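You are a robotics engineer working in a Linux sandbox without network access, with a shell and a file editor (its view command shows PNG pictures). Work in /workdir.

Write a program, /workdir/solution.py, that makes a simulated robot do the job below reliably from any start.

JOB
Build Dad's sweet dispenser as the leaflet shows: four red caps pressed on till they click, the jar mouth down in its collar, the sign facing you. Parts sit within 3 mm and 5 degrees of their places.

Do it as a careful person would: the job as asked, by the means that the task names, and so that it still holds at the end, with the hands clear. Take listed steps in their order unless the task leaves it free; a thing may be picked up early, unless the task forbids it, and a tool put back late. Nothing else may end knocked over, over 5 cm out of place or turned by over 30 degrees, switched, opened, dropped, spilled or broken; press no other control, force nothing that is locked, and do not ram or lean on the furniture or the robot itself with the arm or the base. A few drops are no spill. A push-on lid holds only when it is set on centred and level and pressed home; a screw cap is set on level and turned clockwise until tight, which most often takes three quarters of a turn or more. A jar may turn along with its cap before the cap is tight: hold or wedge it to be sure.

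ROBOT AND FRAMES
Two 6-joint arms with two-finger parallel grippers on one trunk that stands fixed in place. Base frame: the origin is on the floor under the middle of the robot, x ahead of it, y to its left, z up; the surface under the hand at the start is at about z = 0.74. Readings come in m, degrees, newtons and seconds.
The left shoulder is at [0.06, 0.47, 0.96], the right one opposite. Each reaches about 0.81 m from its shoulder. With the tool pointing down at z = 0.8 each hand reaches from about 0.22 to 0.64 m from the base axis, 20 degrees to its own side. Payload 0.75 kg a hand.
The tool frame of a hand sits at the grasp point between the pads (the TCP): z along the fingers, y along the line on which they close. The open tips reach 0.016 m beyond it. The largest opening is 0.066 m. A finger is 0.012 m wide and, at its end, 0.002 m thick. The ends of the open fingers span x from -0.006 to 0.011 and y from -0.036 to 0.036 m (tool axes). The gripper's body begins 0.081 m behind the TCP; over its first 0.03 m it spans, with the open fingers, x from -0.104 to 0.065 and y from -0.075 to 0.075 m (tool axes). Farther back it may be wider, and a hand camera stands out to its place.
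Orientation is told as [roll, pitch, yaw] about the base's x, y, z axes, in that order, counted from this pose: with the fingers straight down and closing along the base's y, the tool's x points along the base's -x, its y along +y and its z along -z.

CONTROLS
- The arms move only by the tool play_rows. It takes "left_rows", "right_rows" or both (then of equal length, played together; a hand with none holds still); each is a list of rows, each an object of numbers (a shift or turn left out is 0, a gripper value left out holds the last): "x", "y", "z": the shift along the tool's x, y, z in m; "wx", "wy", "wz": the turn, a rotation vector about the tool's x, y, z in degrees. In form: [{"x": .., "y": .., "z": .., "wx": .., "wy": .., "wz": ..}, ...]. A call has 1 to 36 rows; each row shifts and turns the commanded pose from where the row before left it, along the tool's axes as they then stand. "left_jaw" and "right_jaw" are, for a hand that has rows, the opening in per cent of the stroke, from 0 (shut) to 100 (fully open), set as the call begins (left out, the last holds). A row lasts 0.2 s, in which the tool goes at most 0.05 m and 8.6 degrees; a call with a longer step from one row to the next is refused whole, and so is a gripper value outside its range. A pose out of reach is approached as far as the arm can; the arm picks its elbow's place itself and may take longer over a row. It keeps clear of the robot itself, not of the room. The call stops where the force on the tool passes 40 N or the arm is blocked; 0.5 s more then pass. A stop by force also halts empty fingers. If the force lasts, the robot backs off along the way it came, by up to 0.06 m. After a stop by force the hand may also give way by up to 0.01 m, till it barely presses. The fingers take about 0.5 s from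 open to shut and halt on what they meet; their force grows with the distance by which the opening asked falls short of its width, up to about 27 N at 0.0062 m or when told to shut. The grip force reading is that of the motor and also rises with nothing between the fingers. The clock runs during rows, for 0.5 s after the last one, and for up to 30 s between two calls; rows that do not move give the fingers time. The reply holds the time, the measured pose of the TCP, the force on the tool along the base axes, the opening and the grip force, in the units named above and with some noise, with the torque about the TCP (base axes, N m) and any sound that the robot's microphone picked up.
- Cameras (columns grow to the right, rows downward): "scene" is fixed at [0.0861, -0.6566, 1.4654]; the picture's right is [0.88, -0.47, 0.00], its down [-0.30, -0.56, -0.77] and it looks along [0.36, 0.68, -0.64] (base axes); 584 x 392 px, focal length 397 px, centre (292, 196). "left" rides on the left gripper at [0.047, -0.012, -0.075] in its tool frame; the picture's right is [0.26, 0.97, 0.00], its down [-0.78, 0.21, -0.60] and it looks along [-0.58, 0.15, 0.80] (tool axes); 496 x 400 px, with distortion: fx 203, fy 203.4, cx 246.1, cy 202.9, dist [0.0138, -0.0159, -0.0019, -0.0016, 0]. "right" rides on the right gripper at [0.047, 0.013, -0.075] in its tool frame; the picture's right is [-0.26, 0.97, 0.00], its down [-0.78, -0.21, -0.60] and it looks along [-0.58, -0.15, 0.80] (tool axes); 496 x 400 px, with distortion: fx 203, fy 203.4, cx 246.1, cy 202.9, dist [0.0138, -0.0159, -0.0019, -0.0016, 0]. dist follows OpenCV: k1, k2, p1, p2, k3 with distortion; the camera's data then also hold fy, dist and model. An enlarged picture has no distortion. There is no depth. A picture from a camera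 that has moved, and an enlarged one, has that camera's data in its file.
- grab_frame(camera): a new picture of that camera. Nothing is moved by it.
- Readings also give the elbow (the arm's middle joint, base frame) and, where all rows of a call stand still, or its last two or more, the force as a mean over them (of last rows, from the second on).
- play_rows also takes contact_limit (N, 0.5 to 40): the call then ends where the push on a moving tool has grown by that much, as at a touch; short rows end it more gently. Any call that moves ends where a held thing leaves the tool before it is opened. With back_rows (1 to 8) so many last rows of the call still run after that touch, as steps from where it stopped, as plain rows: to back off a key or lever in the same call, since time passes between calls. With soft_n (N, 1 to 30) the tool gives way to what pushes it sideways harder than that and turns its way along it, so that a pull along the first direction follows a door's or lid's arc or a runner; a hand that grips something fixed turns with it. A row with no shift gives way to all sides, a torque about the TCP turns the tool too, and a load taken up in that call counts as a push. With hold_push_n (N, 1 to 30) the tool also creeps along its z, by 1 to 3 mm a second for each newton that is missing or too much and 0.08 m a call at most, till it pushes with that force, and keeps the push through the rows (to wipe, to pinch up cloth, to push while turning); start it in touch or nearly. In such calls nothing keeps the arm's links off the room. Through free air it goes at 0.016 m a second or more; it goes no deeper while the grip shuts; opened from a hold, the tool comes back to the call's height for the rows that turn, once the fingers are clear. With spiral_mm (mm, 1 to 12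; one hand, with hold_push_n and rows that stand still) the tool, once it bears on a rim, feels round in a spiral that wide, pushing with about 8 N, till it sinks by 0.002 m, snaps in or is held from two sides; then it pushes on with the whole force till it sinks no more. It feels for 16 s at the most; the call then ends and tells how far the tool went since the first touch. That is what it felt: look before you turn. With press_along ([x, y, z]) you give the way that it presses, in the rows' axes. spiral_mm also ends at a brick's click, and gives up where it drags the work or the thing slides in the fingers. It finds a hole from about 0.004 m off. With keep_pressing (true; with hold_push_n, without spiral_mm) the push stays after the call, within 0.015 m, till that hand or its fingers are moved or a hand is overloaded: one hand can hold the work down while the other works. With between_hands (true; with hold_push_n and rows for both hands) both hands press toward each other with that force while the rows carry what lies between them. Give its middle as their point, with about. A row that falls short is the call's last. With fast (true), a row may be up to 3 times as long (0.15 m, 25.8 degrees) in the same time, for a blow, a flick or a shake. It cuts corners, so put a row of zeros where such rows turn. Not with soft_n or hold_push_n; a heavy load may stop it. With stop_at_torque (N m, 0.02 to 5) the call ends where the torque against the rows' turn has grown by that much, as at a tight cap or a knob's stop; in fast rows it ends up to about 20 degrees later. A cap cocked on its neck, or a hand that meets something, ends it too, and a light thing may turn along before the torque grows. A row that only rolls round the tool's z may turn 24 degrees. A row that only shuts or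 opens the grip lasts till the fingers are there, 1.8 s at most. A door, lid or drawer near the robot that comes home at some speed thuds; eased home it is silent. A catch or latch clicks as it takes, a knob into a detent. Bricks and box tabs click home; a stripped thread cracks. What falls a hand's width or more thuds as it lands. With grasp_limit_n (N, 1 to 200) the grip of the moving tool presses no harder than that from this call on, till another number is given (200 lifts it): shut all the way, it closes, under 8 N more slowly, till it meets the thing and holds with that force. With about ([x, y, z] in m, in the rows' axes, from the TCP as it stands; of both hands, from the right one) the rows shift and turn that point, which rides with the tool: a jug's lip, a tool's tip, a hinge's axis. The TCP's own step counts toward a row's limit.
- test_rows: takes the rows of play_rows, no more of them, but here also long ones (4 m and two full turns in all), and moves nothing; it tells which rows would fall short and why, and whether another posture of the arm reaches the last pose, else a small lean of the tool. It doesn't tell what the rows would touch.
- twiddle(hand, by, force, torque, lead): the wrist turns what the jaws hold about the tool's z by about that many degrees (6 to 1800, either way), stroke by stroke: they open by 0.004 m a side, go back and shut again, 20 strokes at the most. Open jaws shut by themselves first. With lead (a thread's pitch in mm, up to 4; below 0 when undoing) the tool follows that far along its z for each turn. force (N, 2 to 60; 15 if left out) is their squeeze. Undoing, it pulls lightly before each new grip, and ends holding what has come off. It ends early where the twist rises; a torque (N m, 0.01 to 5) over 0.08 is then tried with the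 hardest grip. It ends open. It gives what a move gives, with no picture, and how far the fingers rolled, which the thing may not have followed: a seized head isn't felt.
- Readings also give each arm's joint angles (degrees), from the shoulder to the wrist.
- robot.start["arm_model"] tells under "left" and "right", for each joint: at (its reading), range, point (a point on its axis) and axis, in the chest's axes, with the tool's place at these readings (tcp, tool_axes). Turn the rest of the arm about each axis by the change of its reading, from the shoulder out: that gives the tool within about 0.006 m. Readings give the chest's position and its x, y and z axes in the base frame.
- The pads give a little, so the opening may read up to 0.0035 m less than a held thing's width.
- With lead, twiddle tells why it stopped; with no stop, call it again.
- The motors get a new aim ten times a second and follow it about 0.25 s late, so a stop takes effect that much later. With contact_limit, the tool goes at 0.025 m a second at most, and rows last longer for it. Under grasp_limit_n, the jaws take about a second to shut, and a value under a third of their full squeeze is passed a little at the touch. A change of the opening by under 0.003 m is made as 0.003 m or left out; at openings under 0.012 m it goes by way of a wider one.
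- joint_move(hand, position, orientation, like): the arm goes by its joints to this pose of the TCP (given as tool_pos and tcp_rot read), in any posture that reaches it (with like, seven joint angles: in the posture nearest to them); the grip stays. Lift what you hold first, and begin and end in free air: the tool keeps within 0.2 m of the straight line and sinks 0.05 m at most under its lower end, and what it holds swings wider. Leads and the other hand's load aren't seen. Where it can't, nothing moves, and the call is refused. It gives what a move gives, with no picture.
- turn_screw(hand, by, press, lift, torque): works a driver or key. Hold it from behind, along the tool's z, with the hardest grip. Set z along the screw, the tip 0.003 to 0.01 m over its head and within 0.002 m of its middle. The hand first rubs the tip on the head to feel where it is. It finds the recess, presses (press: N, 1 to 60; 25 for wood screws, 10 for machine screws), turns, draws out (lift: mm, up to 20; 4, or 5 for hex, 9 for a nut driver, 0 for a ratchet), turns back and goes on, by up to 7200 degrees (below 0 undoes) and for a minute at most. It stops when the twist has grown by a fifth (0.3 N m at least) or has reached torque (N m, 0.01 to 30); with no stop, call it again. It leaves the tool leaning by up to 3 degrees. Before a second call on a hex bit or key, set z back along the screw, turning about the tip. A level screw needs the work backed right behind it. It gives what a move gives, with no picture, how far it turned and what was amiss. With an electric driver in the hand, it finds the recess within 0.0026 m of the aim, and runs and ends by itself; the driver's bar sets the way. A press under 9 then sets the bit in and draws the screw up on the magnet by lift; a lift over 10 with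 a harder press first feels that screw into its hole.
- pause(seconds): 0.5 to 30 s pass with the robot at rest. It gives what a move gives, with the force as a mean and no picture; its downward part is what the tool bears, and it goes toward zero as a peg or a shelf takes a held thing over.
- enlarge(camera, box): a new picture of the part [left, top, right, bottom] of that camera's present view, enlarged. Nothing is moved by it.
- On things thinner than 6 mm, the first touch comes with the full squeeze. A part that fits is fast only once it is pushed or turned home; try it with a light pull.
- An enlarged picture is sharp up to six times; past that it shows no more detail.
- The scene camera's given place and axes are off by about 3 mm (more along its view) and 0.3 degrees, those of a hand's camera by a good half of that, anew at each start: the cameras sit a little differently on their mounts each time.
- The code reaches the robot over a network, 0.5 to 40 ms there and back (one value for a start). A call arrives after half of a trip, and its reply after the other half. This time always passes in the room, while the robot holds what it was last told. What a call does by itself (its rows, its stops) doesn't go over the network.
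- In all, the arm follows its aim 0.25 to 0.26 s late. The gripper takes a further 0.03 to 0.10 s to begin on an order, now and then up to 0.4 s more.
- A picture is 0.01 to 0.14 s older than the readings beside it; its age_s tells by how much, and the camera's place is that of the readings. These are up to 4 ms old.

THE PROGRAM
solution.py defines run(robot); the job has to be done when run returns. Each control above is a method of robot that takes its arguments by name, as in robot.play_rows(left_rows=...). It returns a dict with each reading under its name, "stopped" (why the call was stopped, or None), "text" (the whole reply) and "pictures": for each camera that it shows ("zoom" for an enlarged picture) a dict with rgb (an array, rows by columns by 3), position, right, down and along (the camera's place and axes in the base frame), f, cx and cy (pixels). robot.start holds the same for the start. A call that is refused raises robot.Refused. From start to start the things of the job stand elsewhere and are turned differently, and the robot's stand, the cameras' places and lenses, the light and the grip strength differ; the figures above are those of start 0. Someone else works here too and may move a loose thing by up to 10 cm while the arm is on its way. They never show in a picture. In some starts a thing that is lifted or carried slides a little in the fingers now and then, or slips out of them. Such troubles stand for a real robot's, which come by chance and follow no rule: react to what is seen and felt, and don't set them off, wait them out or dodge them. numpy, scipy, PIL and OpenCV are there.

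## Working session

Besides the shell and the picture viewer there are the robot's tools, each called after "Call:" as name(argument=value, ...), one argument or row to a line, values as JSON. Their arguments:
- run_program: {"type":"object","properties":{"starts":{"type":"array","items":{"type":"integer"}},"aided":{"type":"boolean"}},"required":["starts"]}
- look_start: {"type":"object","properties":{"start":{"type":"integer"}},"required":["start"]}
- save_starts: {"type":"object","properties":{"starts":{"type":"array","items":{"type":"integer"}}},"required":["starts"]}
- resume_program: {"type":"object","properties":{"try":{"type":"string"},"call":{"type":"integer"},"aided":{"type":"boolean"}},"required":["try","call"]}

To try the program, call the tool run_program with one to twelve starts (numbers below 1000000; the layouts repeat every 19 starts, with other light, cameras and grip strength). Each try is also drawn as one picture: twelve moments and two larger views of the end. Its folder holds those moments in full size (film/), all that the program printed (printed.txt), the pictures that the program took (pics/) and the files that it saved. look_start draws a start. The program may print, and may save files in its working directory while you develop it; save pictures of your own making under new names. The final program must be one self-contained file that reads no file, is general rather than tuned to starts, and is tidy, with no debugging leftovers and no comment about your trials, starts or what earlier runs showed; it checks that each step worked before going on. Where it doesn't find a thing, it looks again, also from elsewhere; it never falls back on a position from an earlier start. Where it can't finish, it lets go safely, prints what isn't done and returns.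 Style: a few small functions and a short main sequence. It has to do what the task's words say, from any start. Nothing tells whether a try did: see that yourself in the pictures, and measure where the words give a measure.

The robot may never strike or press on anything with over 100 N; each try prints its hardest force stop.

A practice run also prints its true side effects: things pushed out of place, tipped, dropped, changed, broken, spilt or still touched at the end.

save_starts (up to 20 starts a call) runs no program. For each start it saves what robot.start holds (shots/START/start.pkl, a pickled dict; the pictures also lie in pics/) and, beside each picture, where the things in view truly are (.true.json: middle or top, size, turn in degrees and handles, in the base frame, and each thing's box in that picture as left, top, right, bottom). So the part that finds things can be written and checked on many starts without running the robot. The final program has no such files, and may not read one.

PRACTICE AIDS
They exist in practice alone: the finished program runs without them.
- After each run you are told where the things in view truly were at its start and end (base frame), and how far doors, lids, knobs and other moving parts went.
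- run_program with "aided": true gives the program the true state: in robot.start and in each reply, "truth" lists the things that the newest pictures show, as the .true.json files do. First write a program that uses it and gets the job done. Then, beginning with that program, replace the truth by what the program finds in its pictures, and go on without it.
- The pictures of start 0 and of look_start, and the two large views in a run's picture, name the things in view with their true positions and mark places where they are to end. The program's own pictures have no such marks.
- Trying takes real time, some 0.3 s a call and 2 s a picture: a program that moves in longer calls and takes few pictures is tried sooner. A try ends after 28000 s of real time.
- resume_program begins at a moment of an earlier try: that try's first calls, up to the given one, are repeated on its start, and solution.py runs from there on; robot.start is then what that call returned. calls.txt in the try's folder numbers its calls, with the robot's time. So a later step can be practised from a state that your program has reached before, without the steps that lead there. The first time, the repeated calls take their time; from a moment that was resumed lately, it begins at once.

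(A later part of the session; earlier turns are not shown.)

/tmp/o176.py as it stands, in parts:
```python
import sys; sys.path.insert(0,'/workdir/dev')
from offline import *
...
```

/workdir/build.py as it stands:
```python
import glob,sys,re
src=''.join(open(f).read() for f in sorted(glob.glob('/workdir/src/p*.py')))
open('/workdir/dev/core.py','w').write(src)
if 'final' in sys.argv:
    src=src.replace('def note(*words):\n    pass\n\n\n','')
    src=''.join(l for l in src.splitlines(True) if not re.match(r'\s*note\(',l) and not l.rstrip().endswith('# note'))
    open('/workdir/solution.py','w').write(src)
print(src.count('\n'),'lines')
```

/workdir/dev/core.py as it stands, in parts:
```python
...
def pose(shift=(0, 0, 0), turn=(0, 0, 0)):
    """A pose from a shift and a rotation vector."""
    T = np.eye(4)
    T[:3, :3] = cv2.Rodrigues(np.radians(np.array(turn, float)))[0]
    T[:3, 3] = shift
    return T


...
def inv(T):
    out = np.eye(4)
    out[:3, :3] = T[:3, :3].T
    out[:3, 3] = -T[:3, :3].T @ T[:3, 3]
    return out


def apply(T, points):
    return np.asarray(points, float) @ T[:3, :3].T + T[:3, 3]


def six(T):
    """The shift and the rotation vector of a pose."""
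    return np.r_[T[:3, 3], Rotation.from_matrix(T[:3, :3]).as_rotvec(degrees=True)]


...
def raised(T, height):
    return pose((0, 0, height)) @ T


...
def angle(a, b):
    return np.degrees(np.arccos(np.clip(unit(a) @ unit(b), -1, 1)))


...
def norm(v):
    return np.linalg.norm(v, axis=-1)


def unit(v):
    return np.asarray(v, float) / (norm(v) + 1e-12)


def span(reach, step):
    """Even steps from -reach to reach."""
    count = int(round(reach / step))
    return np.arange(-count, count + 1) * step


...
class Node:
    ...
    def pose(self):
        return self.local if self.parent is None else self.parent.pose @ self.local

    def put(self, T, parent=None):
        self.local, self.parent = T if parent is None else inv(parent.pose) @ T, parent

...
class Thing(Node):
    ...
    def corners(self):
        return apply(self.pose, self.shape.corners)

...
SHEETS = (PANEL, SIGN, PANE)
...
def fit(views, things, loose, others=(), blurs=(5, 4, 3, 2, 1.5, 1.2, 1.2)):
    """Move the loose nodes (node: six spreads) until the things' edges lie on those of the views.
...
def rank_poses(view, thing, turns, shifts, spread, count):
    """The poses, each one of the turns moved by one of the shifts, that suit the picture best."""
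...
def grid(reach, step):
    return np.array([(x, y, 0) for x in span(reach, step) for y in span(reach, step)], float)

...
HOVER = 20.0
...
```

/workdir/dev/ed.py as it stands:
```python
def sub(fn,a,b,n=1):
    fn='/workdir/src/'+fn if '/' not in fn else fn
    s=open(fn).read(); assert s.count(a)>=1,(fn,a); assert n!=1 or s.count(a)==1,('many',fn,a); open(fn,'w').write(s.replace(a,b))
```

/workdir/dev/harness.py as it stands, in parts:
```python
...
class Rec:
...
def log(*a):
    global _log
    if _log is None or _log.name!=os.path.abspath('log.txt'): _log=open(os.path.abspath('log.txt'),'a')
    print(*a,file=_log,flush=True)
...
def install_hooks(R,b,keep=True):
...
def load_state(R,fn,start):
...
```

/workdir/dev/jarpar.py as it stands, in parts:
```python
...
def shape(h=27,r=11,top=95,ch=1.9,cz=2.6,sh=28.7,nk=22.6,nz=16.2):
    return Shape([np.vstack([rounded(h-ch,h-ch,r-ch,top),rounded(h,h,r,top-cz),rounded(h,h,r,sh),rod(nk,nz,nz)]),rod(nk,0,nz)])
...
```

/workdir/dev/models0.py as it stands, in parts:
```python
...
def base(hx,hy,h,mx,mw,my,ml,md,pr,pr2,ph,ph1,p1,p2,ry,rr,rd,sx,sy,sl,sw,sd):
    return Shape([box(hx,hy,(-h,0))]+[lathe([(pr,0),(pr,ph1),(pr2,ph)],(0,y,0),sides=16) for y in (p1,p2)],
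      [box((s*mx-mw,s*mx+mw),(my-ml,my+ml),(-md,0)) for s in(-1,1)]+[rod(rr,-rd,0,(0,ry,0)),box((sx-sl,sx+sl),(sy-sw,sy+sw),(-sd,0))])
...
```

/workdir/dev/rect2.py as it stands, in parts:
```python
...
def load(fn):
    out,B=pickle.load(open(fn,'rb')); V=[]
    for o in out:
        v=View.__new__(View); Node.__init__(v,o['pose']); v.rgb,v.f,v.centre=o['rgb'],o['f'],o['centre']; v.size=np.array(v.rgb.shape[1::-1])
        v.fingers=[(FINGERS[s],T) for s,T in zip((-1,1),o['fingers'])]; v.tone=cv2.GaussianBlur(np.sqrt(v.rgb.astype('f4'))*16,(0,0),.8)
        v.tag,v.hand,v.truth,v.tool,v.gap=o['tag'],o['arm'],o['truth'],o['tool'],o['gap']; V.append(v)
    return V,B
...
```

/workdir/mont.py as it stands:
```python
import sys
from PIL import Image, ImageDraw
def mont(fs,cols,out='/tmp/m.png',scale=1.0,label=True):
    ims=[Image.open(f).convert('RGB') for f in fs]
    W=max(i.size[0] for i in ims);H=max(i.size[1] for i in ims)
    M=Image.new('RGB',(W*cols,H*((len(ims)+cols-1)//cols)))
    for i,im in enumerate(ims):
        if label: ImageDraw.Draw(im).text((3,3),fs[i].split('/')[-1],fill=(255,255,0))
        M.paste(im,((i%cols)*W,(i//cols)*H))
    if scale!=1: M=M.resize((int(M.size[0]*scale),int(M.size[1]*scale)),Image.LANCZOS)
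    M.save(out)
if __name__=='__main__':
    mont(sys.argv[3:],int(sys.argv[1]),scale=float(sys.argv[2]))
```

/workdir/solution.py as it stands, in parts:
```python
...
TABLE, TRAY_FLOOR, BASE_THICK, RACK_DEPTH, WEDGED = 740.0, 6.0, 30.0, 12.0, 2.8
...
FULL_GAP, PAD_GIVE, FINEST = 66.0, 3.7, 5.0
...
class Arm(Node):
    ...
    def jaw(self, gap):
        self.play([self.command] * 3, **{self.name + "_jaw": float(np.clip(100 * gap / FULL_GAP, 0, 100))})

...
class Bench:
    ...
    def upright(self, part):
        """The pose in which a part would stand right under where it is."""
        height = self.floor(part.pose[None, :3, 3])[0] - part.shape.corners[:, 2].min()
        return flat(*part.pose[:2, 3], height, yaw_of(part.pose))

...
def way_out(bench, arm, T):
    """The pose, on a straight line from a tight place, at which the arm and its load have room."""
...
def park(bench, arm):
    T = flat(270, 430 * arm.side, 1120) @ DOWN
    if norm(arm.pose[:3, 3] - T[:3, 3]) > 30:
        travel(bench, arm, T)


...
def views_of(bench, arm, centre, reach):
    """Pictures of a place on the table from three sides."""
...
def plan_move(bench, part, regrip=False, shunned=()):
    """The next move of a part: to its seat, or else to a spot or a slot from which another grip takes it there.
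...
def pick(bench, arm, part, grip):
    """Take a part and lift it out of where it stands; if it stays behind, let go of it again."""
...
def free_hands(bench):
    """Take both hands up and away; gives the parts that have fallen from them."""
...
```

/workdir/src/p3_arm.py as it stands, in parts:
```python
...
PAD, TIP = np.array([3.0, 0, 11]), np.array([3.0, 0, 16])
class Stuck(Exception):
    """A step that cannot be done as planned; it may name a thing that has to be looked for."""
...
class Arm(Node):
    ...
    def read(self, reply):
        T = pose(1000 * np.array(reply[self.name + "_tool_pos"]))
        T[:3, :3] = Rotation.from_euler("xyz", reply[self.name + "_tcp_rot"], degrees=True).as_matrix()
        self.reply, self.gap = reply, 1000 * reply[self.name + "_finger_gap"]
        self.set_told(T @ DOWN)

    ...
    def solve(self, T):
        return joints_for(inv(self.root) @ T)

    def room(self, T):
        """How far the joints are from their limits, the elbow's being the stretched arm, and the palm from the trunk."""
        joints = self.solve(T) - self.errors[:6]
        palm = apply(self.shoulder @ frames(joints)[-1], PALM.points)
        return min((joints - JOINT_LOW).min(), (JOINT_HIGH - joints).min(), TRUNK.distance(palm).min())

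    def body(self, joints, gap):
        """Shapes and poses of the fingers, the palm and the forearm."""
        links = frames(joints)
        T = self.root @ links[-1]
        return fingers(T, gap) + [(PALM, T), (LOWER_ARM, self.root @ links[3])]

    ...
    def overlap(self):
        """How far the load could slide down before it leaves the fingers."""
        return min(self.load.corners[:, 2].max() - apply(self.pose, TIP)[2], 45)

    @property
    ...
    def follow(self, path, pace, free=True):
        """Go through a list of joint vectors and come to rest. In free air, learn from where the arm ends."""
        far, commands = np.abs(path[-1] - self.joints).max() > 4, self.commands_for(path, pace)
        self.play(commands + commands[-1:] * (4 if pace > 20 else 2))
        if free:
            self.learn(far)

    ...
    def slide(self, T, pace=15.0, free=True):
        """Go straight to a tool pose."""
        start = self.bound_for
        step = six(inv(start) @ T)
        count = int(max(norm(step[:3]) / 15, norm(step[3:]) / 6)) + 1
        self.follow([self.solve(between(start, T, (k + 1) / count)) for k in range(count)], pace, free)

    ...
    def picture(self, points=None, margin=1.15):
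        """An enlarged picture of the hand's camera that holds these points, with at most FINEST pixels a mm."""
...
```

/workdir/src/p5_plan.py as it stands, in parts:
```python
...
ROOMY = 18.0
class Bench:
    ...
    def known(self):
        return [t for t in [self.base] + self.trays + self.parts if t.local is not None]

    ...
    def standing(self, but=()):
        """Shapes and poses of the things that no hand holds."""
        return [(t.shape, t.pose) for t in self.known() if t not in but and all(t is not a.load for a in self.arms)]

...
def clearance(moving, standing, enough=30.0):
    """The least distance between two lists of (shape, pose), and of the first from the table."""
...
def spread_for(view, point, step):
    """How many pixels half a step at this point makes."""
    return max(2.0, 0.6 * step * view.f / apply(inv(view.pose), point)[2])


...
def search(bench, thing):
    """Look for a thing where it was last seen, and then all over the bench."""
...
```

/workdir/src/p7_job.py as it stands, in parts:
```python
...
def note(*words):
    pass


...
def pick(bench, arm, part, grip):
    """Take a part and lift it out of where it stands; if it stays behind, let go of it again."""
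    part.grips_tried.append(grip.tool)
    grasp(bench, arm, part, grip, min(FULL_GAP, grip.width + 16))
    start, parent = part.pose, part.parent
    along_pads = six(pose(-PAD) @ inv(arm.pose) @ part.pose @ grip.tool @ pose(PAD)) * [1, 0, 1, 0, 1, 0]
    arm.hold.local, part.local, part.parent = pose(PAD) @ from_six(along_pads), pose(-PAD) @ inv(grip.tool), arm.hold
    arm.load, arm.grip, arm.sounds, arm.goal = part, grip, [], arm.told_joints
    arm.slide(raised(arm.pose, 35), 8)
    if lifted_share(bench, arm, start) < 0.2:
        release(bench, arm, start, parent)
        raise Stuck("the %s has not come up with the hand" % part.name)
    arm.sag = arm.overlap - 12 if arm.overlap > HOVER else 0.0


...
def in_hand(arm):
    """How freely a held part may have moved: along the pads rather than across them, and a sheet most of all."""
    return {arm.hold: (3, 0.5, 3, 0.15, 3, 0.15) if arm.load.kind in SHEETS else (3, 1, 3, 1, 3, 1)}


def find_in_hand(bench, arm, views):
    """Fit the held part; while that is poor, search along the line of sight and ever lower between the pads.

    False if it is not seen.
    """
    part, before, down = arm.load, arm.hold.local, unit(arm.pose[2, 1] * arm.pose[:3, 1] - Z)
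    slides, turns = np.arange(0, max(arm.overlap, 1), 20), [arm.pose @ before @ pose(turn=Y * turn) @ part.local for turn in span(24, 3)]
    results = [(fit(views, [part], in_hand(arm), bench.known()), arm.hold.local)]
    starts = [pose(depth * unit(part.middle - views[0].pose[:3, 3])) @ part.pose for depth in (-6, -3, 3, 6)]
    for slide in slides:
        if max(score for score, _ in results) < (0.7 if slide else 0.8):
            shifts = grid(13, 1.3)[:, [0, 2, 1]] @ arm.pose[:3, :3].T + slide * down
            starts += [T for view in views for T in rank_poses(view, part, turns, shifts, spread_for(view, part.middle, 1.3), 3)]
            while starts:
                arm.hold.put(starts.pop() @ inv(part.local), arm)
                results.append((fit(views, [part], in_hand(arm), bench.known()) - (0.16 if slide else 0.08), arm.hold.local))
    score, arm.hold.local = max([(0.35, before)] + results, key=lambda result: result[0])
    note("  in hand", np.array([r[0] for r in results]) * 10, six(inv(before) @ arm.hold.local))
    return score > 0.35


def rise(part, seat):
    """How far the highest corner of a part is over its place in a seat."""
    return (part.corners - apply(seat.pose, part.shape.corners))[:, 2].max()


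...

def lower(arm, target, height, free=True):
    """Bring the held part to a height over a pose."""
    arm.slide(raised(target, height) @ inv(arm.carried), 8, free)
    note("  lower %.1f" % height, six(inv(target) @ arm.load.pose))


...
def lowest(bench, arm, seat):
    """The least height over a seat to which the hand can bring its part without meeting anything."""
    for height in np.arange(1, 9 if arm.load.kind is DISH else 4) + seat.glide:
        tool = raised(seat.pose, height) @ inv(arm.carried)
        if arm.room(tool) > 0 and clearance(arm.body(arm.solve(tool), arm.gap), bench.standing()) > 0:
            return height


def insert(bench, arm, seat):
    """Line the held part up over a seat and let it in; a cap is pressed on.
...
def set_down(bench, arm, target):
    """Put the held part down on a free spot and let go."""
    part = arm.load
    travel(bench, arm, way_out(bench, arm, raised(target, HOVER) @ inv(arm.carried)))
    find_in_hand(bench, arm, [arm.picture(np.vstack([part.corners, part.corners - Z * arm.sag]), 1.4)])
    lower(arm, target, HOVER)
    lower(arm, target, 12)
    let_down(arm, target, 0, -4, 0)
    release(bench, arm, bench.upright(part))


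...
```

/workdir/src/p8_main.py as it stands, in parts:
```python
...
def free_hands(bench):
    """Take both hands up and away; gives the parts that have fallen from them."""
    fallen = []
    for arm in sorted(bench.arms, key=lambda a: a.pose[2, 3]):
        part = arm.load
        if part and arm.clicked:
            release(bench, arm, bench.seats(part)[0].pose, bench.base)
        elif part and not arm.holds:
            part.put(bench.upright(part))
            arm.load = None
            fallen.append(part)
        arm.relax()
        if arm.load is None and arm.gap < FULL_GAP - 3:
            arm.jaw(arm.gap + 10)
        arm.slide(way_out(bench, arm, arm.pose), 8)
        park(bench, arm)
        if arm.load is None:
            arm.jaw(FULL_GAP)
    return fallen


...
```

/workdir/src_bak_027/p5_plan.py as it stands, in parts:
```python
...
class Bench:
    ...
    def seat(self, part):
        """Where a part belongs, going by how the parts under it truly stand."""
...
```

View /tmp/m.png

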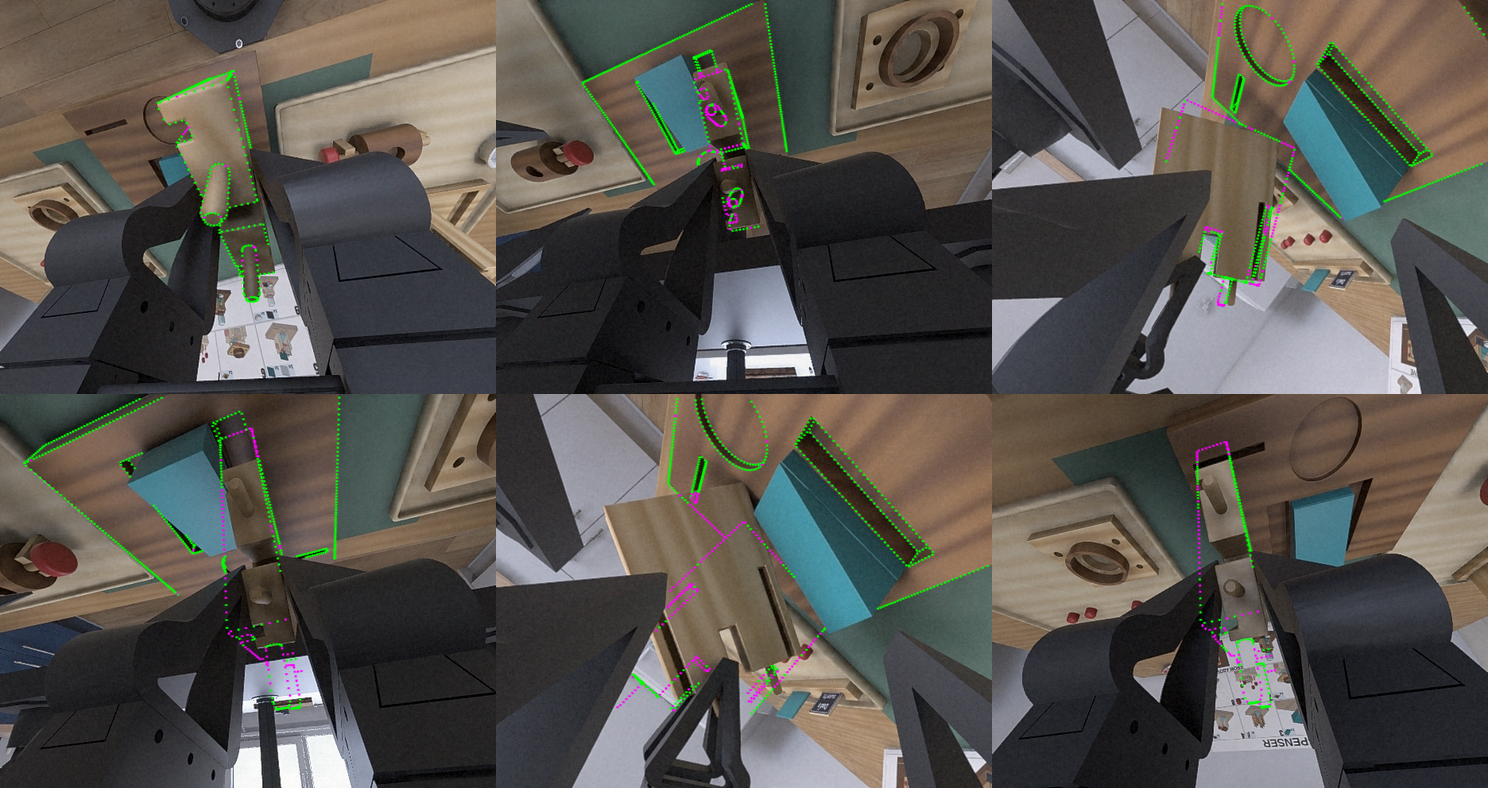

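```bash
cd /workdir; python3 - <<'EOF'
import glob,re,numpy as np
for f in sorted(glob.glob('runs/*/log.txt')):
    part=None
    for l in open(f):
        if 'plan ' in l: part=l.strip()[:50]
        if 'in hand' in l:
            try: v=np.array(l.split('[')[-1].split(']')[0].split(),float)
            except: continue
            if len(v)==6 and (np.linalg.norm(v[:3])>6 or abs(v[4])>10) and int(f[5:8])>=43: print(f[5:18],part,l.strip()[-110:])
EOF
grep -h "left the tool\|slipped" runs/0[4-6]*/printed.txt | cut -c1-110 | sort | uniq -c | sort -rn | head -20
```

```text
043_start86/l #138 plan right side board left False 7.7 [   0.   #151   in hand [6.9 8.4 8.4 8.4] [-0.7 -0.8  8.1 -0.   1.4 -0. ]
043_start93/l #205 plan left side board left True 4.3 [   0.     #219   in hand [6.6 8.6 8.6 8.6 7.2 8.6 8.6] [-4.8  0.6  4.   0.2  1.4 -0.1]
044_start100/ #550 plan cap 2 right True 1.0 [   3.4    3.4   20 #578   in hand [6.8 7.  7.5 6.1 8.5 8.5 8.5] [  0.4  -0.1   0.5  -0.3 -25.4  -0. ]
044_start96/l #747 plan dish left True 4.4 [ -3.4  -3.4  24.9 -5 #761   in hand [1.7 6.1 6.6 5.9 6.1 6.6 6.6] [-0.8 -0.5 -6.5 -0.7  0.4  0.4]
044_start96/l #806 plan dish left False 10.2 [ -2.3   4.   25.3  #808   in hand [3.6 6.6 6.2 6.6] [-12.7  -0.    1.   -0.5  19.    0.6]
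045_start98/l #163 plan right side board right True 0.6 [   0.   #177   in hand [4.6 4.7 4.4 4.  5.5 5.2 5.4] [-4.   0.6 13.9 -0.3 -1.6  0.7]
045_start98/l #163 plan right side board right True 0.6 [   0.   #180   in hand [6.8 8.8 8.8 8.8 8.8 8.8 8.8] [-1.   0.   7.7 -0.4 -0.9 -0.6]
045_start98/l #205 plan left side board left True 4.2 [   0.     #218   in hand [4.4 5.7 5.6 5.9 5.8 5.2 5. ] [-11.1  -0.7  15.3   0.   -0.5  -0.5]
045_start98/l #205 plan left side board left True 4.2 [   0.     #221   in hand [7.2 8.8 8.9 8.8 8.9 8.8 8.9] [-4.1 -0.3  7.   0.1 -0.   0.6]
054_start108/ #435 plan cap 1 left True 2.4 [ -0.5  -0.8  21.9 - #485   in hand [5.4 8.1 8.1 8.  6.6 5.6 8.2 3.7 4.3 8.  8. ] [-3.4  0.2  1.2  0.  16.6 -0. ]
054_start108/ #505 plan cap 1 left True 3.2 [  0.    2.9  21.5 1 #520   in hand [6.5 6.3 5.5 7.5 7.4 7.9 7.3 6.6 7.4 4.7 2.1] [  4.3   0.4  -5.3  -0.  -20.   -0. ]
054_start108/ #505 plan cap 1 left True 3.2 [  0.    2.9  21.5 1 #523   in hand [7.8 6.2 4.9 6.3 8.2 8.  8.2 4.7 6.1 5.  2.8] [-1.5  0.2  1.2  0.2 28.4 -0.1]
054_start108/ #505 plan cap 1 left True 3.2 [  0.    2.9  21.5 1 #537   in hand [7.2 4.9 4.8 7.3 7.2 3.8 4.7 6.1 6.  5.6 3.8] [  0.   -0.2   0.9  -0.1 -17.    0.1]
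054_start108/ #1139 plan cap 1 left True 2.4 [ -6.4   1.7  19.8  #1182   in hand [7.5 6.2 6.9 7.9 3.9 4.2 3.8 5.  5.1 7.2 5.2] [ -0.4   0.3   0.8   0.  -14.5  -0. ]
055_start108/ #649 plan cap 3 right True 5.7 [ -7.8   2.1  18.5  #684   in hand [6.9 6.1 6.6 4.8 4.9 5.  5.2 8.5 6.1 6.  3.3] [ 2.   2.1 -5.9 -0.1 -2.3 -0.1]
059_start162/ #962 plan sign right True 0.6 [  15.9    0.    43. #975   in hand [7.9 4.2 3.8 7.4 9.1 8.9 9.  5.3 6.5 6.9 6.9] [-0.8 -0.6  9.4 -0.1  0.2 -0.1]
059_start164/ #806 plan jar left True 3.1 [   0.    -8.1   82.   #831   in hand [4.4 5.8 6.  5.9 7.6 7.6 6.  3.5 4.4 6.4 6.5] [-3.1 -0.3  5.5  1.1  0.7 -1.3]
059_start167/ #511 plan top plate right True 5.2 [   0.9   -0.2  #526   in hand [4.1 7.8 7.6 7.5 7.8 7.7 7.5 3.1 3.1 2.8 3. ] [ 2.  -0.2  7.3  1.1 -0.2  2.3]
059_start169/ #649 plan cap 2 right True 7.3 [   4.7   -1.3   20 #680   in hand [5.9 8.1 6.7 5.4 4.7 4.6 8.5 5.6 4.1 4.9 5.8] [  0.6   0.1  -0.   -0.1 -27.   -0.1]
      6 Mishap: the right arm was stopped: stopped in row 7 (right hand): the held thing left the tool; the commanded 
      2 Mishap: the left arm was stopped: stopped in row 7 (left hand): the held thing left the tool; the commanded po
      1 Mishap: the right arm was stopped: stopped in row 6 (right hand): the held thing left the tool; the commanded 
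      1 Mishap: the left arm was stopped: stopped in row 8 (left hand): the held thing left the tool; the commanded po
      1 Mishap: the dish has slipped out of the fingers
```

```bash
cd /workdir; cat > /tmp/ed14b.py <<'EOF'
import sys; sys.path.insert(0,'/workdir/dev')
from ed import sub
s=open('/workdir/src/p7_job.py').read(); a=s.index('def find_in_hand'); b=s.index('def rise(')
new='''def slipped_poses(arm, views, hold, slide, reach):
    """The likeliest poses of the held part if it has slid about so far down from a hold, and turned between the pads."""
    part, shifts = arm.load, grid(13, 1.3)[:, [0, 2, 1]] @ arm.pose[:3, :3].T
    turns = [arm.pose @ hold @ pose(turn=Y * turn) @ part.local @ pose(-Z * slide) for turn in span(reach, 3)]
    return [T for view in views for T in rank_poses(view, part, turns, shifts, spread_for(view, part.middle, 1.3), 3)]


def find_in_hand(bench, arm, views):
    """Fit the held part; while that is poor, search along the line of sight and ever wider between the pads.

    False if it is not seen.
    """
    part, before = arm.load, arm.hold.local

    def fit_from(T, doubt):
        arm.hold.put(T @ inv(part.local), arm)
        return fit(views, [part], in_hand(arm), bench.known()) - doubt, arm.hold.local

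    slides = np.arange(0, part.shape.corners[:, 2].max() - apply(inv(arm.carried), TIP)[2] - 6, 20)
    results = [fit_from(part.pose, 0)]
    if results[0][0] < 0.8:
        starts = [pose(depth * unit(part.middle - views[0].pose[:3, 3])) @ part.pose for depth in (-6, -3, 3, 6)]
        results += [fit_from(T, 0.08) for T in slipped_poses(arm, views, before, 0, 24) + starts]
    if max(score for score, _ in results) < 0.62:
        results += [fit_from(T, 0.16) for slide in slides for T in slipped_poses(arm, views, before, slide, 72)]
    score, arm.hold.local = max([(0.35, before)] + results, key=lambda result: result[0])
    note("  in hand", np.array([r[0] for r in results]) * 10, six(inv(before) @ arm.hold.local))
    return score > 0.35


'''
open('/workdir/src/p7_job.py','w').write(s[:a]+new+s[b:])
EOF
python3 /tmp/ed14b.py; python3 build.py; python3 /tmp/o176.py
```

```text
2009 lines
0.8086179149495207 [ 365.2 -101.3  770.1   -0.2   -0.2  -90.2]
0.6679441791101579 [ 384.9 -105.6  770.1    0.1   -0.   -87.5]
[0.4888836475965493, 0.820245727168553, 0.4881939572432097, 0.5230868341113378, 0.9399520770710348, 0.5029903055563771] [   0.     3.    83.   127.3 -127.3    0. ] [332.  -30.4 801.2  -1.6  -0.5 -89.7] 45
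0.6679441791101579 [ 384.9 -105.6  770.1    0.1   -0.   -87.5]
  align [9.5] [ 0.3 -0.1  0.4  0.   0.   0.3]
  in hand [4.3 4.8 4.6 4.9 3.5 3.1 3.4 2.5 3.7 4.4 3.7 7.7 7.7 7.7 7.7 7.7 7.7 5.5 5.8 5.4] [-10.6   0.6  31.7  -1.  -34.8   0.1]
True [ 340.1 -152.7  812.9   27.1   26.5   86.9] 1.441190481185913
  in hand [3.6 3.7 3.5 4.2 3.4 3.3 3.4 2.5 2.5 2.4 2.4 2.5 3.  2.7 3.  2.7 3.  7.7 7.6 7.8 6.1 7.8 7.6 7.8 7.8 7.2 7.9 7.8 7.8 3.4 3.8 3.2 4.  4.1 4.1] [-11.    0.5  33.   -1.1 -34.2   0.4]
True [ 340.3 -152.6  811.1   26.6   26.1   86.8] 3.585198402404785
0.678737075558481 [ 385.1 -106.   770.    -0.2    0.1  -87.6]
  align [9.4] [ 0.7  0.3  0.6  0.  -0.   0.2]
  in hand [4.  4.3 3.9 3.4 3.5 3.5 3.3 3.  3.7 3.9 4.1 7.7 7.7 6.7 6.6 6.6 7.7 4.6 4.6 4.5] [-12.5   0.5  30.9  -0.7 -38.    0.2]
True [ 332.9 -144.   808.    47.3   47.2   81.5] 1.4435982704162598
  in hand [3.4 3.4 3.8 3.  3.6 3.3 3.2 2.5 2.8 2.6 2.4 2.6 2.9 3.1 2.9 2.9 3.3 7.8 6.7 4.8 7.9 7.8 7.8 4.9 4.7 7.9 7.9 7.9 7.9 2.9 2.6 2.8 4.4 4.4 3.4] [-12.5   0.2  31.7  -0.6 -37.4   0.5]
True [ 333.  -143.5  806.6   46.8   46.6   81.4] 3.837615489959717
  in hand [4.5 5.3 4.5 4.8 4.4 3.8 4.  4.1 3.8 3.6 3.5 8.2 8.2 8.1 8.2 8.2 8.2 4.9 5.7 4.8] [-13.2  -0.3  31.3   0.4 -38.9  -0. ]
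True [ 422.8 -175.7  807.6   48.   -48.1  -77.3]
```

View /tmp/m.png

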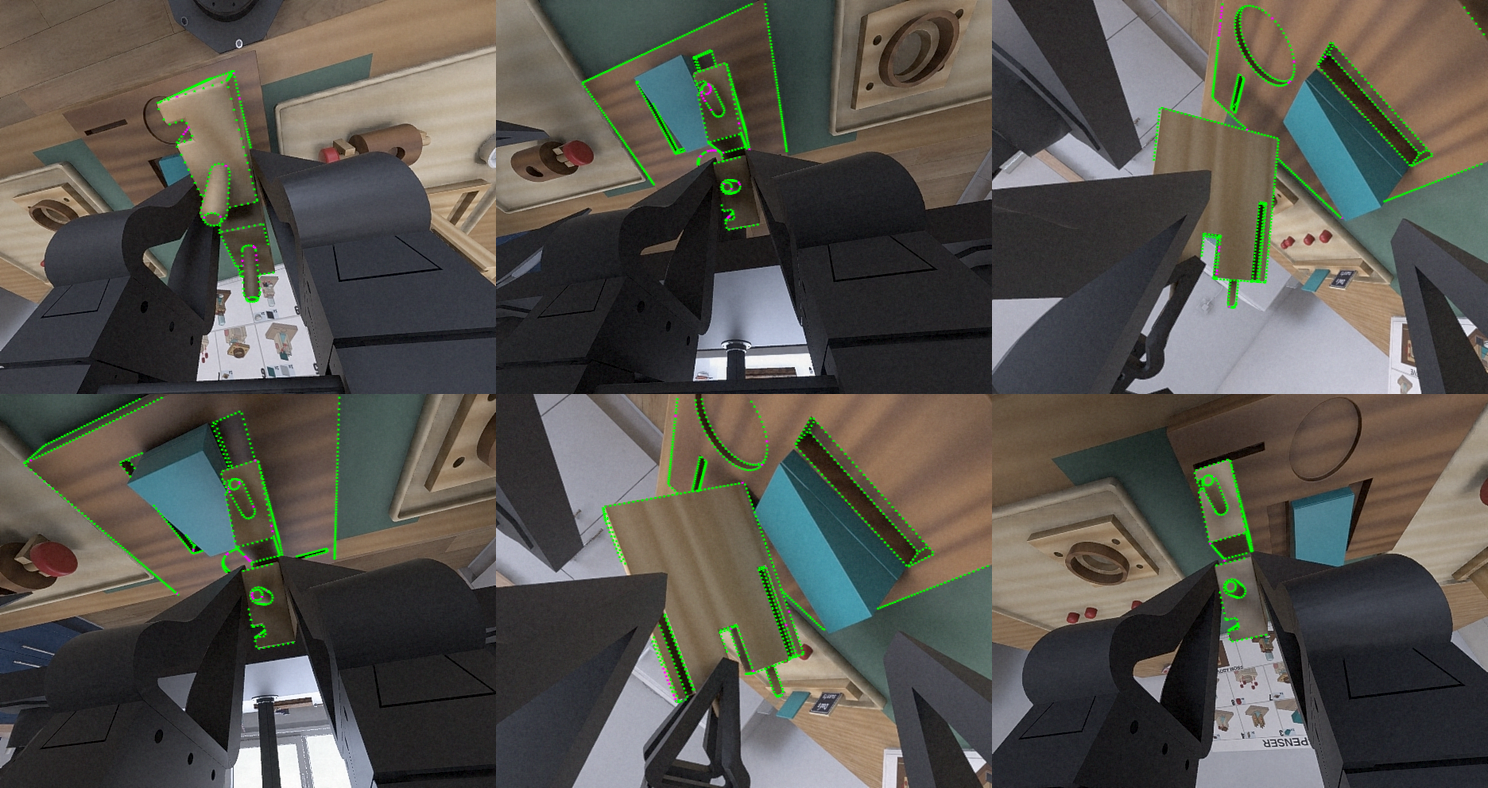

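```bash
cd /workdir; cat > /tmp/ed14c.py <<'EOF'
import sys; sys.path.insert(0,'/workdir/dev')
from ed import sub
sub('p3_arm.py', '''        return min(self.load.corners[:, 2].max() - apply(self.pose, TIP)[2], 45)
''','''        return self.load.shape.corners[:, 2].max() - apply(inv(self.carried), TIP)[2]
''')
sub('p7_job.py', '''    arm.sag = arm.overlap - 12 if arm.overlap > HOVER else 0.0
''','''    arm.sag = np.clip(arm.overlap - ROOMY, 0, 14)
''')
sub('p7_job.py', '''    part, before = arm.load, arm.hold.local

    def fit_from''','''    part, before, slides = arm.load, arm.hold.local, np.arange(0, max(arm.overlap - 6, 1), 20)

    def fit_from''')
sub('p7_job.py', '''    slides = np.arange(0, part.shape.corners[:, 2].max() - apply(inv(arm.carried), TIP)[2] - 6, 20)
''','')
EOF
python3 /tmp/ed14c.py; python3 build.py; python3 - <<'EOF'
import glob,re,numpy as np,collections
D=collections.defaultdict(list)
for f in sorted(glob.glob('runs/059*/log.txt')+glob.glob('runs/044*/log.txt')):
    part=None
    for l in open(f):
        m=re.search(r'plan (.*) (left|right) (True|False)',l)
        if m: part=re.sub(r' \d','',m.group(1))
        if 'in hand' in l:
            v=np.array(l.split('[')[1].split(']')[0].split(),float); D[part].append(v.max())
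            if v.max()<6.2: print(f[5:18],part,l.strip()[:130])
for k,v in D.items(): print(k,len(v),np.percentile(v,[0,5,25,50]))
EOF
ls runs/044_start104/v/*.pkl | wc -l
```

```text
2008 lines
044_start106/ dish #721   in hand [3.7 3.8 3.5 4.3 3.4 5.7 5.5] [-3.6 -0.  -1.5 -0.9  2.8  0.9]
chute 76 [9.1 9.6 9.9 9.9]
right side board 83 [8.6 8.9 9.1 9.4]
left side board 75 [8.8 8.9 9.2 9.4]
drum 75 [8.1 8.4 8.5 8.7]
acrylic pane 79 [7.4  7.89 8.3  8.5 ]
back panel 76 [8.  8.5 8.9 9.1]
top plate 72 [7.8  8.6  9.2  9.45]
cap 331 [7.3 8.4 9.1 9.4]
jar 222 [7.    7.505 8.225 8.6  ]
dish 82 [5.7   6.905 7.9   8.2  ]
sign 74 [7.6   8.165 8.725 9.   ]
202
```

```bash
cd /workdir; cat > /tmp/ed14d.py <<'EOF'
import sys; sys.path.insert(0,'/workdir/dev')
from ed import sub
sub('p7_job.py', '''    if max(score for score, _ in results) < 0.62:''','''    if max(score for score, _ in results) < 0.68:''')
sub('p7_job.py', '''    """Bring the held part to a height over a pose."""
    arm.slide(raised(target, height) @ inv(arm.carried), 8, free)
''','''    """Bring the held part to a height over a pose, unless it has turned in the fingers so far that the hand cannot follow."""
    tool = raised(target, height) @ inv(arm.carried)
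    if angle(tool[:3, 2], arm.pose[:3, 2]) > 12 and not is_free(bench, arm, pose(-Z * height / 2) @ tool):
        raise Stuck("the %s has turned in the fingers" % arm.load.name)
    arm.slide(tool, 8, free)
''')
s=open('/workdir/src/p7_job.py').read().replace('lower(arm, ','lower(bench, arm, '); open('/workdir/src/p7_job.py','w').write(s)
sub('p7_job.py', '''def lower(bench''','''def is_free(bench, arm, tool):
    """Whether the arm reaches a tool pose and meets nothing there."""
    return arm.room(tool) > 0 and clearance(arm.body(arm.solve(tool), arm.gap), bench.standing()) > 0


def lower(bench''')
sub('p7_job.py', '''pose(-Z * height / 2) @ tool''','''raised(tool, -8)''')
sub('p7_job.py', '''        tool = raised(seat.pose, height) @ inv(arm.carried)
        if arm.room(tool) > 0 and clearance(arm.body(arm.solve(tool), arm.gap), bench.standing()) > 0:
''','''        if is_free(bench, arm, raised(seat.pose, height) @ inv(arm.carried)):
''')
sub('p7_job.py', '''    find_in_hand(bench, arm, [arm.picture(np.vstack([part.corners, part.corners - Z * arm.sag]), 1.4)])
    lower(bench, arm, target, HOVER)
    lower(bench, arm, target, 12)
''','''    look_at_load(bench, arm)
    for height in (HOVER, 12):
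        lower(bench, arm, target, height)
''')
sub('p7_job.py', '''def rise(part''','''def look_at_load(bench, arm):
    find_in_hand(bench, arm, [arm.picture(np.vstack([arm.load.corners, arm.load.corners - Z * arm.sag]), 1.4)])


def rise(part''')
sub('p8_main.py', '''            fallen.append(part)
''','''            fallen.append(part)
        elif part and part.kind not in SHEETS:
            look_at_load(bench, arm)
''')
EOF
python3 /tmp/ed14d.py; python3 build.py; python3 - <<'EOF'
import glob,re
for f in sorted(glob.glob('runs/0[3-6]*/log.txt')):
    part=None;n=0
    for l in open(f):
        m=re.search(r'plan (.*?) (left|right) ',l)
        if m: part=m.group(1); n+=1
        if 'left the tool' in l or 'slipped out' in l: print(f[5:18],n,part,l.strip()[:90])
EOF
ls -d runs/0[3-6]*/log.txt | wc -l; grep -l "left the tool" runs/04[7-9]*/printed.txt runs/05[368]*/printed.txt runs/062*/printed.txt; cat res.sh resx.sh; cat dev/expbase.py
```

```text
2021 lines
039_start71/l 5 right side board #171 STUCK the left arm was stopped: stopped in row 34 (left hand): the held thing left th
043_start82/l 15 jar #666 STUCK the right arm was stopped: stopped in row 6 (right hand): the held thing left t
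044_start106/ 17 dish #748 STUCK the dish has slipped out of the fingers
044_start113/ 1 drag #67 STUCK the right arm was stopped: stopped in row 7 (right hand): the held thing left th
044_start113/ 20 jar #789 STUCK the right arm was stopped: stopped in row 7 (right hand): the held thing left t
044_start96/l 1 drag #78 STUCK the right arm was stopped: stopped in row 7 (right hand): the held thing left th
55
runs/047_start124/printed.txt
runs/053_start130/printed.txt
runs/053_start132/printed.txt
runs/062_start172/printed.txt
runs/062_start173/printed.txt
runs/062_start174/printed.txt
runs/062_start181/printed.txt
#!/bin/bash
# res.sh RUNDIR TAG : make solution.py resume from that state; prints the call number
S=${1##*start}; sed "s#^RESUME=None#RESUME=(\"/workdir/runs/$1/state_$2.pkl\",$S)#" dev/full.py > solution.py; grep "== state $2 " runs/$1/log.txt
#!/bin/bash
# resx.sh EXP RUNDIR TAG
S=${2##*start}; sed "s#^RESUME=None#RESUME=(\"/workdir/runs/$2/state_$3.pkl\",$S)#" dev/$1.py > solution.py; grep "== state $3 " runs/$2/log.txt
import sys; sys.path.insert(0,'/workdir/dev')
from harness import *
RESUME=None
def run(robot):
    R=Rec(robot)
    try:
        b=load_state(R,*RESUME); install_hooks(R,b)
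        for p in b.parts[:2]: persist(b,install,p)
    except Exception: log(traceback.format_exc()); print(traceback.format_exc()[-120:])
    CUR['flush']()
```

```bash
cd /workdir
cat > dev/expdrop.py <<'EOF'
import sys; sys.path.insert(0,'/workdir/dev')
from harness import *
RESUME=None
def run(robot):
    R=Rec(robot); rng=np.random.default_rng(RESUME[1])
    try:
        b=load_state(R,*RESUME); install_hooks(R,b)
        for a in b.arms: a.sag=0.
        for p in b.parts:
            try:
                m=plan_move(b,p); a=m.arm; pick(b,a,p,m.grip)
                T=way_out(b,a,a.pose); d=unit((b.base.middle-p.middle)*[1,1,0]); T=pose(d*rng.uniform(3,22))@T@pose(turn=Z*rng.uniform(-12,12))
                a.slide(T); P=b.upright(p); log('drop',p.name,six(p.pose)); p.put(P); a.load=None; a.jaw(FULL_GAP); a.slide(raised(a.pose,60)); park(b,a)
            except Stuck as e: log('STUCK',e); free_hands(b)
        for t in b.trays:
            for sh in ((-70,0,0),(70,0,0)):
                c=t.middle+sh; a=b.arms[int(c[1]<0)]; park(b,a.other); V=views_of(b,a,np.r_[c[:2],TABLE],140); log('views',[v.n for v in V],c)
        for a in b.arms: park(b,a)
    except Exception: log(traceback.format_exc()); print(traceback.format_exc()[-320:])
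    CUR['flush']()
EOF
grep -n "def load_state" -A22 dev/harness.py; ./resx.sh expdrop 059_start166 base; grep "== state base" runs/059*/log.txt
```

```text
58:def load_state(R,fn,start):
59-    st=pickle.load(open(fn,'rb')); R.n=st['n']; real=R.start; R.start=pickle.load(open(f'/workdir/shots/{start%19}/start.pkl','rb')); b=Bench(R); R.start=real
60-    nodes=[b.base]+b.trays+b.parts+b.arms+[a.hold for a in b.arms]
61-    for n,(l,p) in zip(nodes,st['nodes']): n.local,n.parent=l,None if p is None else nodes[p]
62-    for a,(e,aim,m,lens,ld,told,gap) in zip(b.arms,st['arms']):
63-        a.errors,(a.command,a.droop,a.goal,a.heading,a.slack),a.mount,a.lens,a.load,a.gap=e,(*aim,SLACK)[:5],m,lens,None if ld is None else nodes[ld],gap; a.set_told(told)
64-        if 'left_tool_pos' in real: a.read(real)
65-    for p in b.parts:
66-        if p.parent is None and p.local is not None:
67-            for s in b.slots(p):
68-                if norm(six(inv(s.pose)@p.pose))<9: p.put(s.pose,s.parent); break
69-    return b
== state base call 123 time 106.8 256.2 cpu 40
runs/059_start162/log.txt:== state base call 97 time 108.0 206.8 cpu 37
runs/059_start163/log.txt:== state base call 144 time 113.2 283.0 cpu 42
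runs/059_start164/log.txt:== state base call 82 time 188.7 136.7 cpu 35
runs/059_start165/log.txt:== state base call 93 time 229.3 172.0 cpu 45
runs/059_start166/log.txt:== state base call 123 time 106.8 256.2 cpu 40
runs/059_start167/log.txt:== state base call 122 time 256.8 136.6 cpu 39
runs/059_start168/log.txt:== state base call 77 time 182.3 134.9 cpu 35
runs/059_start169/log.txt:== state base call 83 time 106.1 185.0 cpu 36
```

Call:
resume_program(
  try="059_start166",
  call=123,
  aided=true,
)

```text
start 166: the program ran to its end; ended at 670 s after 210 calls; force stops 0; side effects: none; picture: runs/064_start166/film.png
truly, at the start (base frame, m): oak dispenser base middle [0.414, -0.008, 0.759], turned -171.0 degrees; sweet chute middle [0.447, 0.175, 0.765], turned -89.0 degrees; grooved side board middle [0.446, 0.29, 0.816], turned -89.0 degrees; grooved side board middle [0.446, 0.36, 0.816], turned -89.0 degrees; dosing drum middle [0.301, 0.206, 0.773], turned -89.0 degrees; dispenser panel middle [0.48, -0.32, 0.78], turned -90.0 degrees; acrylic pane middle [0.48, -0.412, 0.78], turned -90.0 degrees; collared top plate middle [0.3, -0.24, 0.759], turned -90.0 degrees; upturned glass jar middle [0.314, -0.44, 0.793], turned 1.0 degrees; sweet dish middle [0.288, 0.329, 0.755], turned 9.0 degrees; chalkboard sign middle [0.48, -0.228, 0.773], turned -90.0 degrees; dowel cap middle [0.41, -0.212, 0.754], turned -90.0 degrees; dowel cap middle [0.376, -0.392, 0.754], turned -114.0 degrees; dowel cap middle [0.41, -0.272, 0.754], turned -90.0 degrees; dowel cap middle [0.372, -0.329, 0.754], turned 36.0 degrees; fittings tray middle [0.375, -0.32, 0.751], turned -90.0 degrees
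truly, at the end (base frame, m): oak dispenser base middle [0.362, -0.005, 0.759], turned -90.0 degrees; sweet chute middle [0.442, 0.161, 0.765], turned -83.0 degrees; grooved side board middle [0.431, 0.204, 0.776], turned -21.0 degrees; grooved side board middle [0.44, 0.427, 0.76], turned 90.0 degrees; dosing drum middle [0.301, 0.211, 0.773], turned -89.0 degrees; dispenser panel middle [0.433, -0.304, 0.748], turned -102.0 degrees; acrylic pane middle [0.43, -0.385, 0.748], turned -106.0 degrees; collared top plate middle [0.304, -0.228, 0.759], turned -94.0 degrees; upturned glass jar middle [0.319, -0.428, 0.793], turned 2.0 degrees; sweet dish middle [0.289, 0.328, 0.755], turned 13.0 degrees; chalkboard sign middle [0.48, -0.224, 0.779], turned -91.0 degrees; dowel cap middle [0.409, -0.197, 0.754], turned -93.0 degrees; dowel cap middle [0.33, -0.381, 0.754], turned -84.0 degrees; dowel cap middle [0.397, -0.268, 0.754], turned -72.0 degrees; dowel cap middle [0.374, -0.327, 0.754], turned 36.0 degrees; fittings tray middle [0.375, -0.32, 0.751], turned -90.0 degrees
```

```bash
cd /workdir; grep "drop\|views\|STUCK" runs/064_start166/log.txt; ls runs/064_start166/pics/*zoom.png | tail -12 > /tmp/f.txt; python3 mont.py 2 1.2 $(sed -n '1p;4p;7p;10p' /tmp/f.txt)
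```

```text
drop chute [447.3 162.4 780.5  -2.1  -2.1 -83.3]
drop right side board [449.7 350.3 798.4   2.5   2.4 -84.5]
drop left side board [448.6 272.6 797.8   0.8   1.4 -93.3]
drop drum [314.  204.5 831.9  -3.4   2.8 -82.1]
drop acrylic pane [ 488.  -405.8  787.8    3.3   -3.3 -100.2]
drop back panel [ 489.1 -313.4  789.3    5.1   -5.   -99.2]
drop top plate [ 309.9 -228.2  781.1   -1.3   -0.7   85.4]
STUCK the cap 1 does not stand as planned
drop cap 2 [ 379.9 -375.3  780.3   -0.4    5.7    9.6]
drop cap 3 [ 380.2 -327.   782.4    0.1   -0.6    0.2]
drop cap 4 [ 415.4 -197.9  780.6   -0.    -1.3   -3.7]
drop jar [ 324.9 -428.2  782.2   -0.4   -1.1    1.5]
drop dish [297.5 329.2 781.1   0.6   0.1   3.7]
drop sign [ 483.6 -221.9  783.     0.2   -0.3  -94.6]
views [309, 311, 313] [315.  259.6 759.2]
views [315, 317, 319] [455.  259.6 759.2]
views [322, 324, 326] [ 311.8 -320.8  752.2]
views [328, 330, 332] [ 451.8 -320.8  752.2]
```

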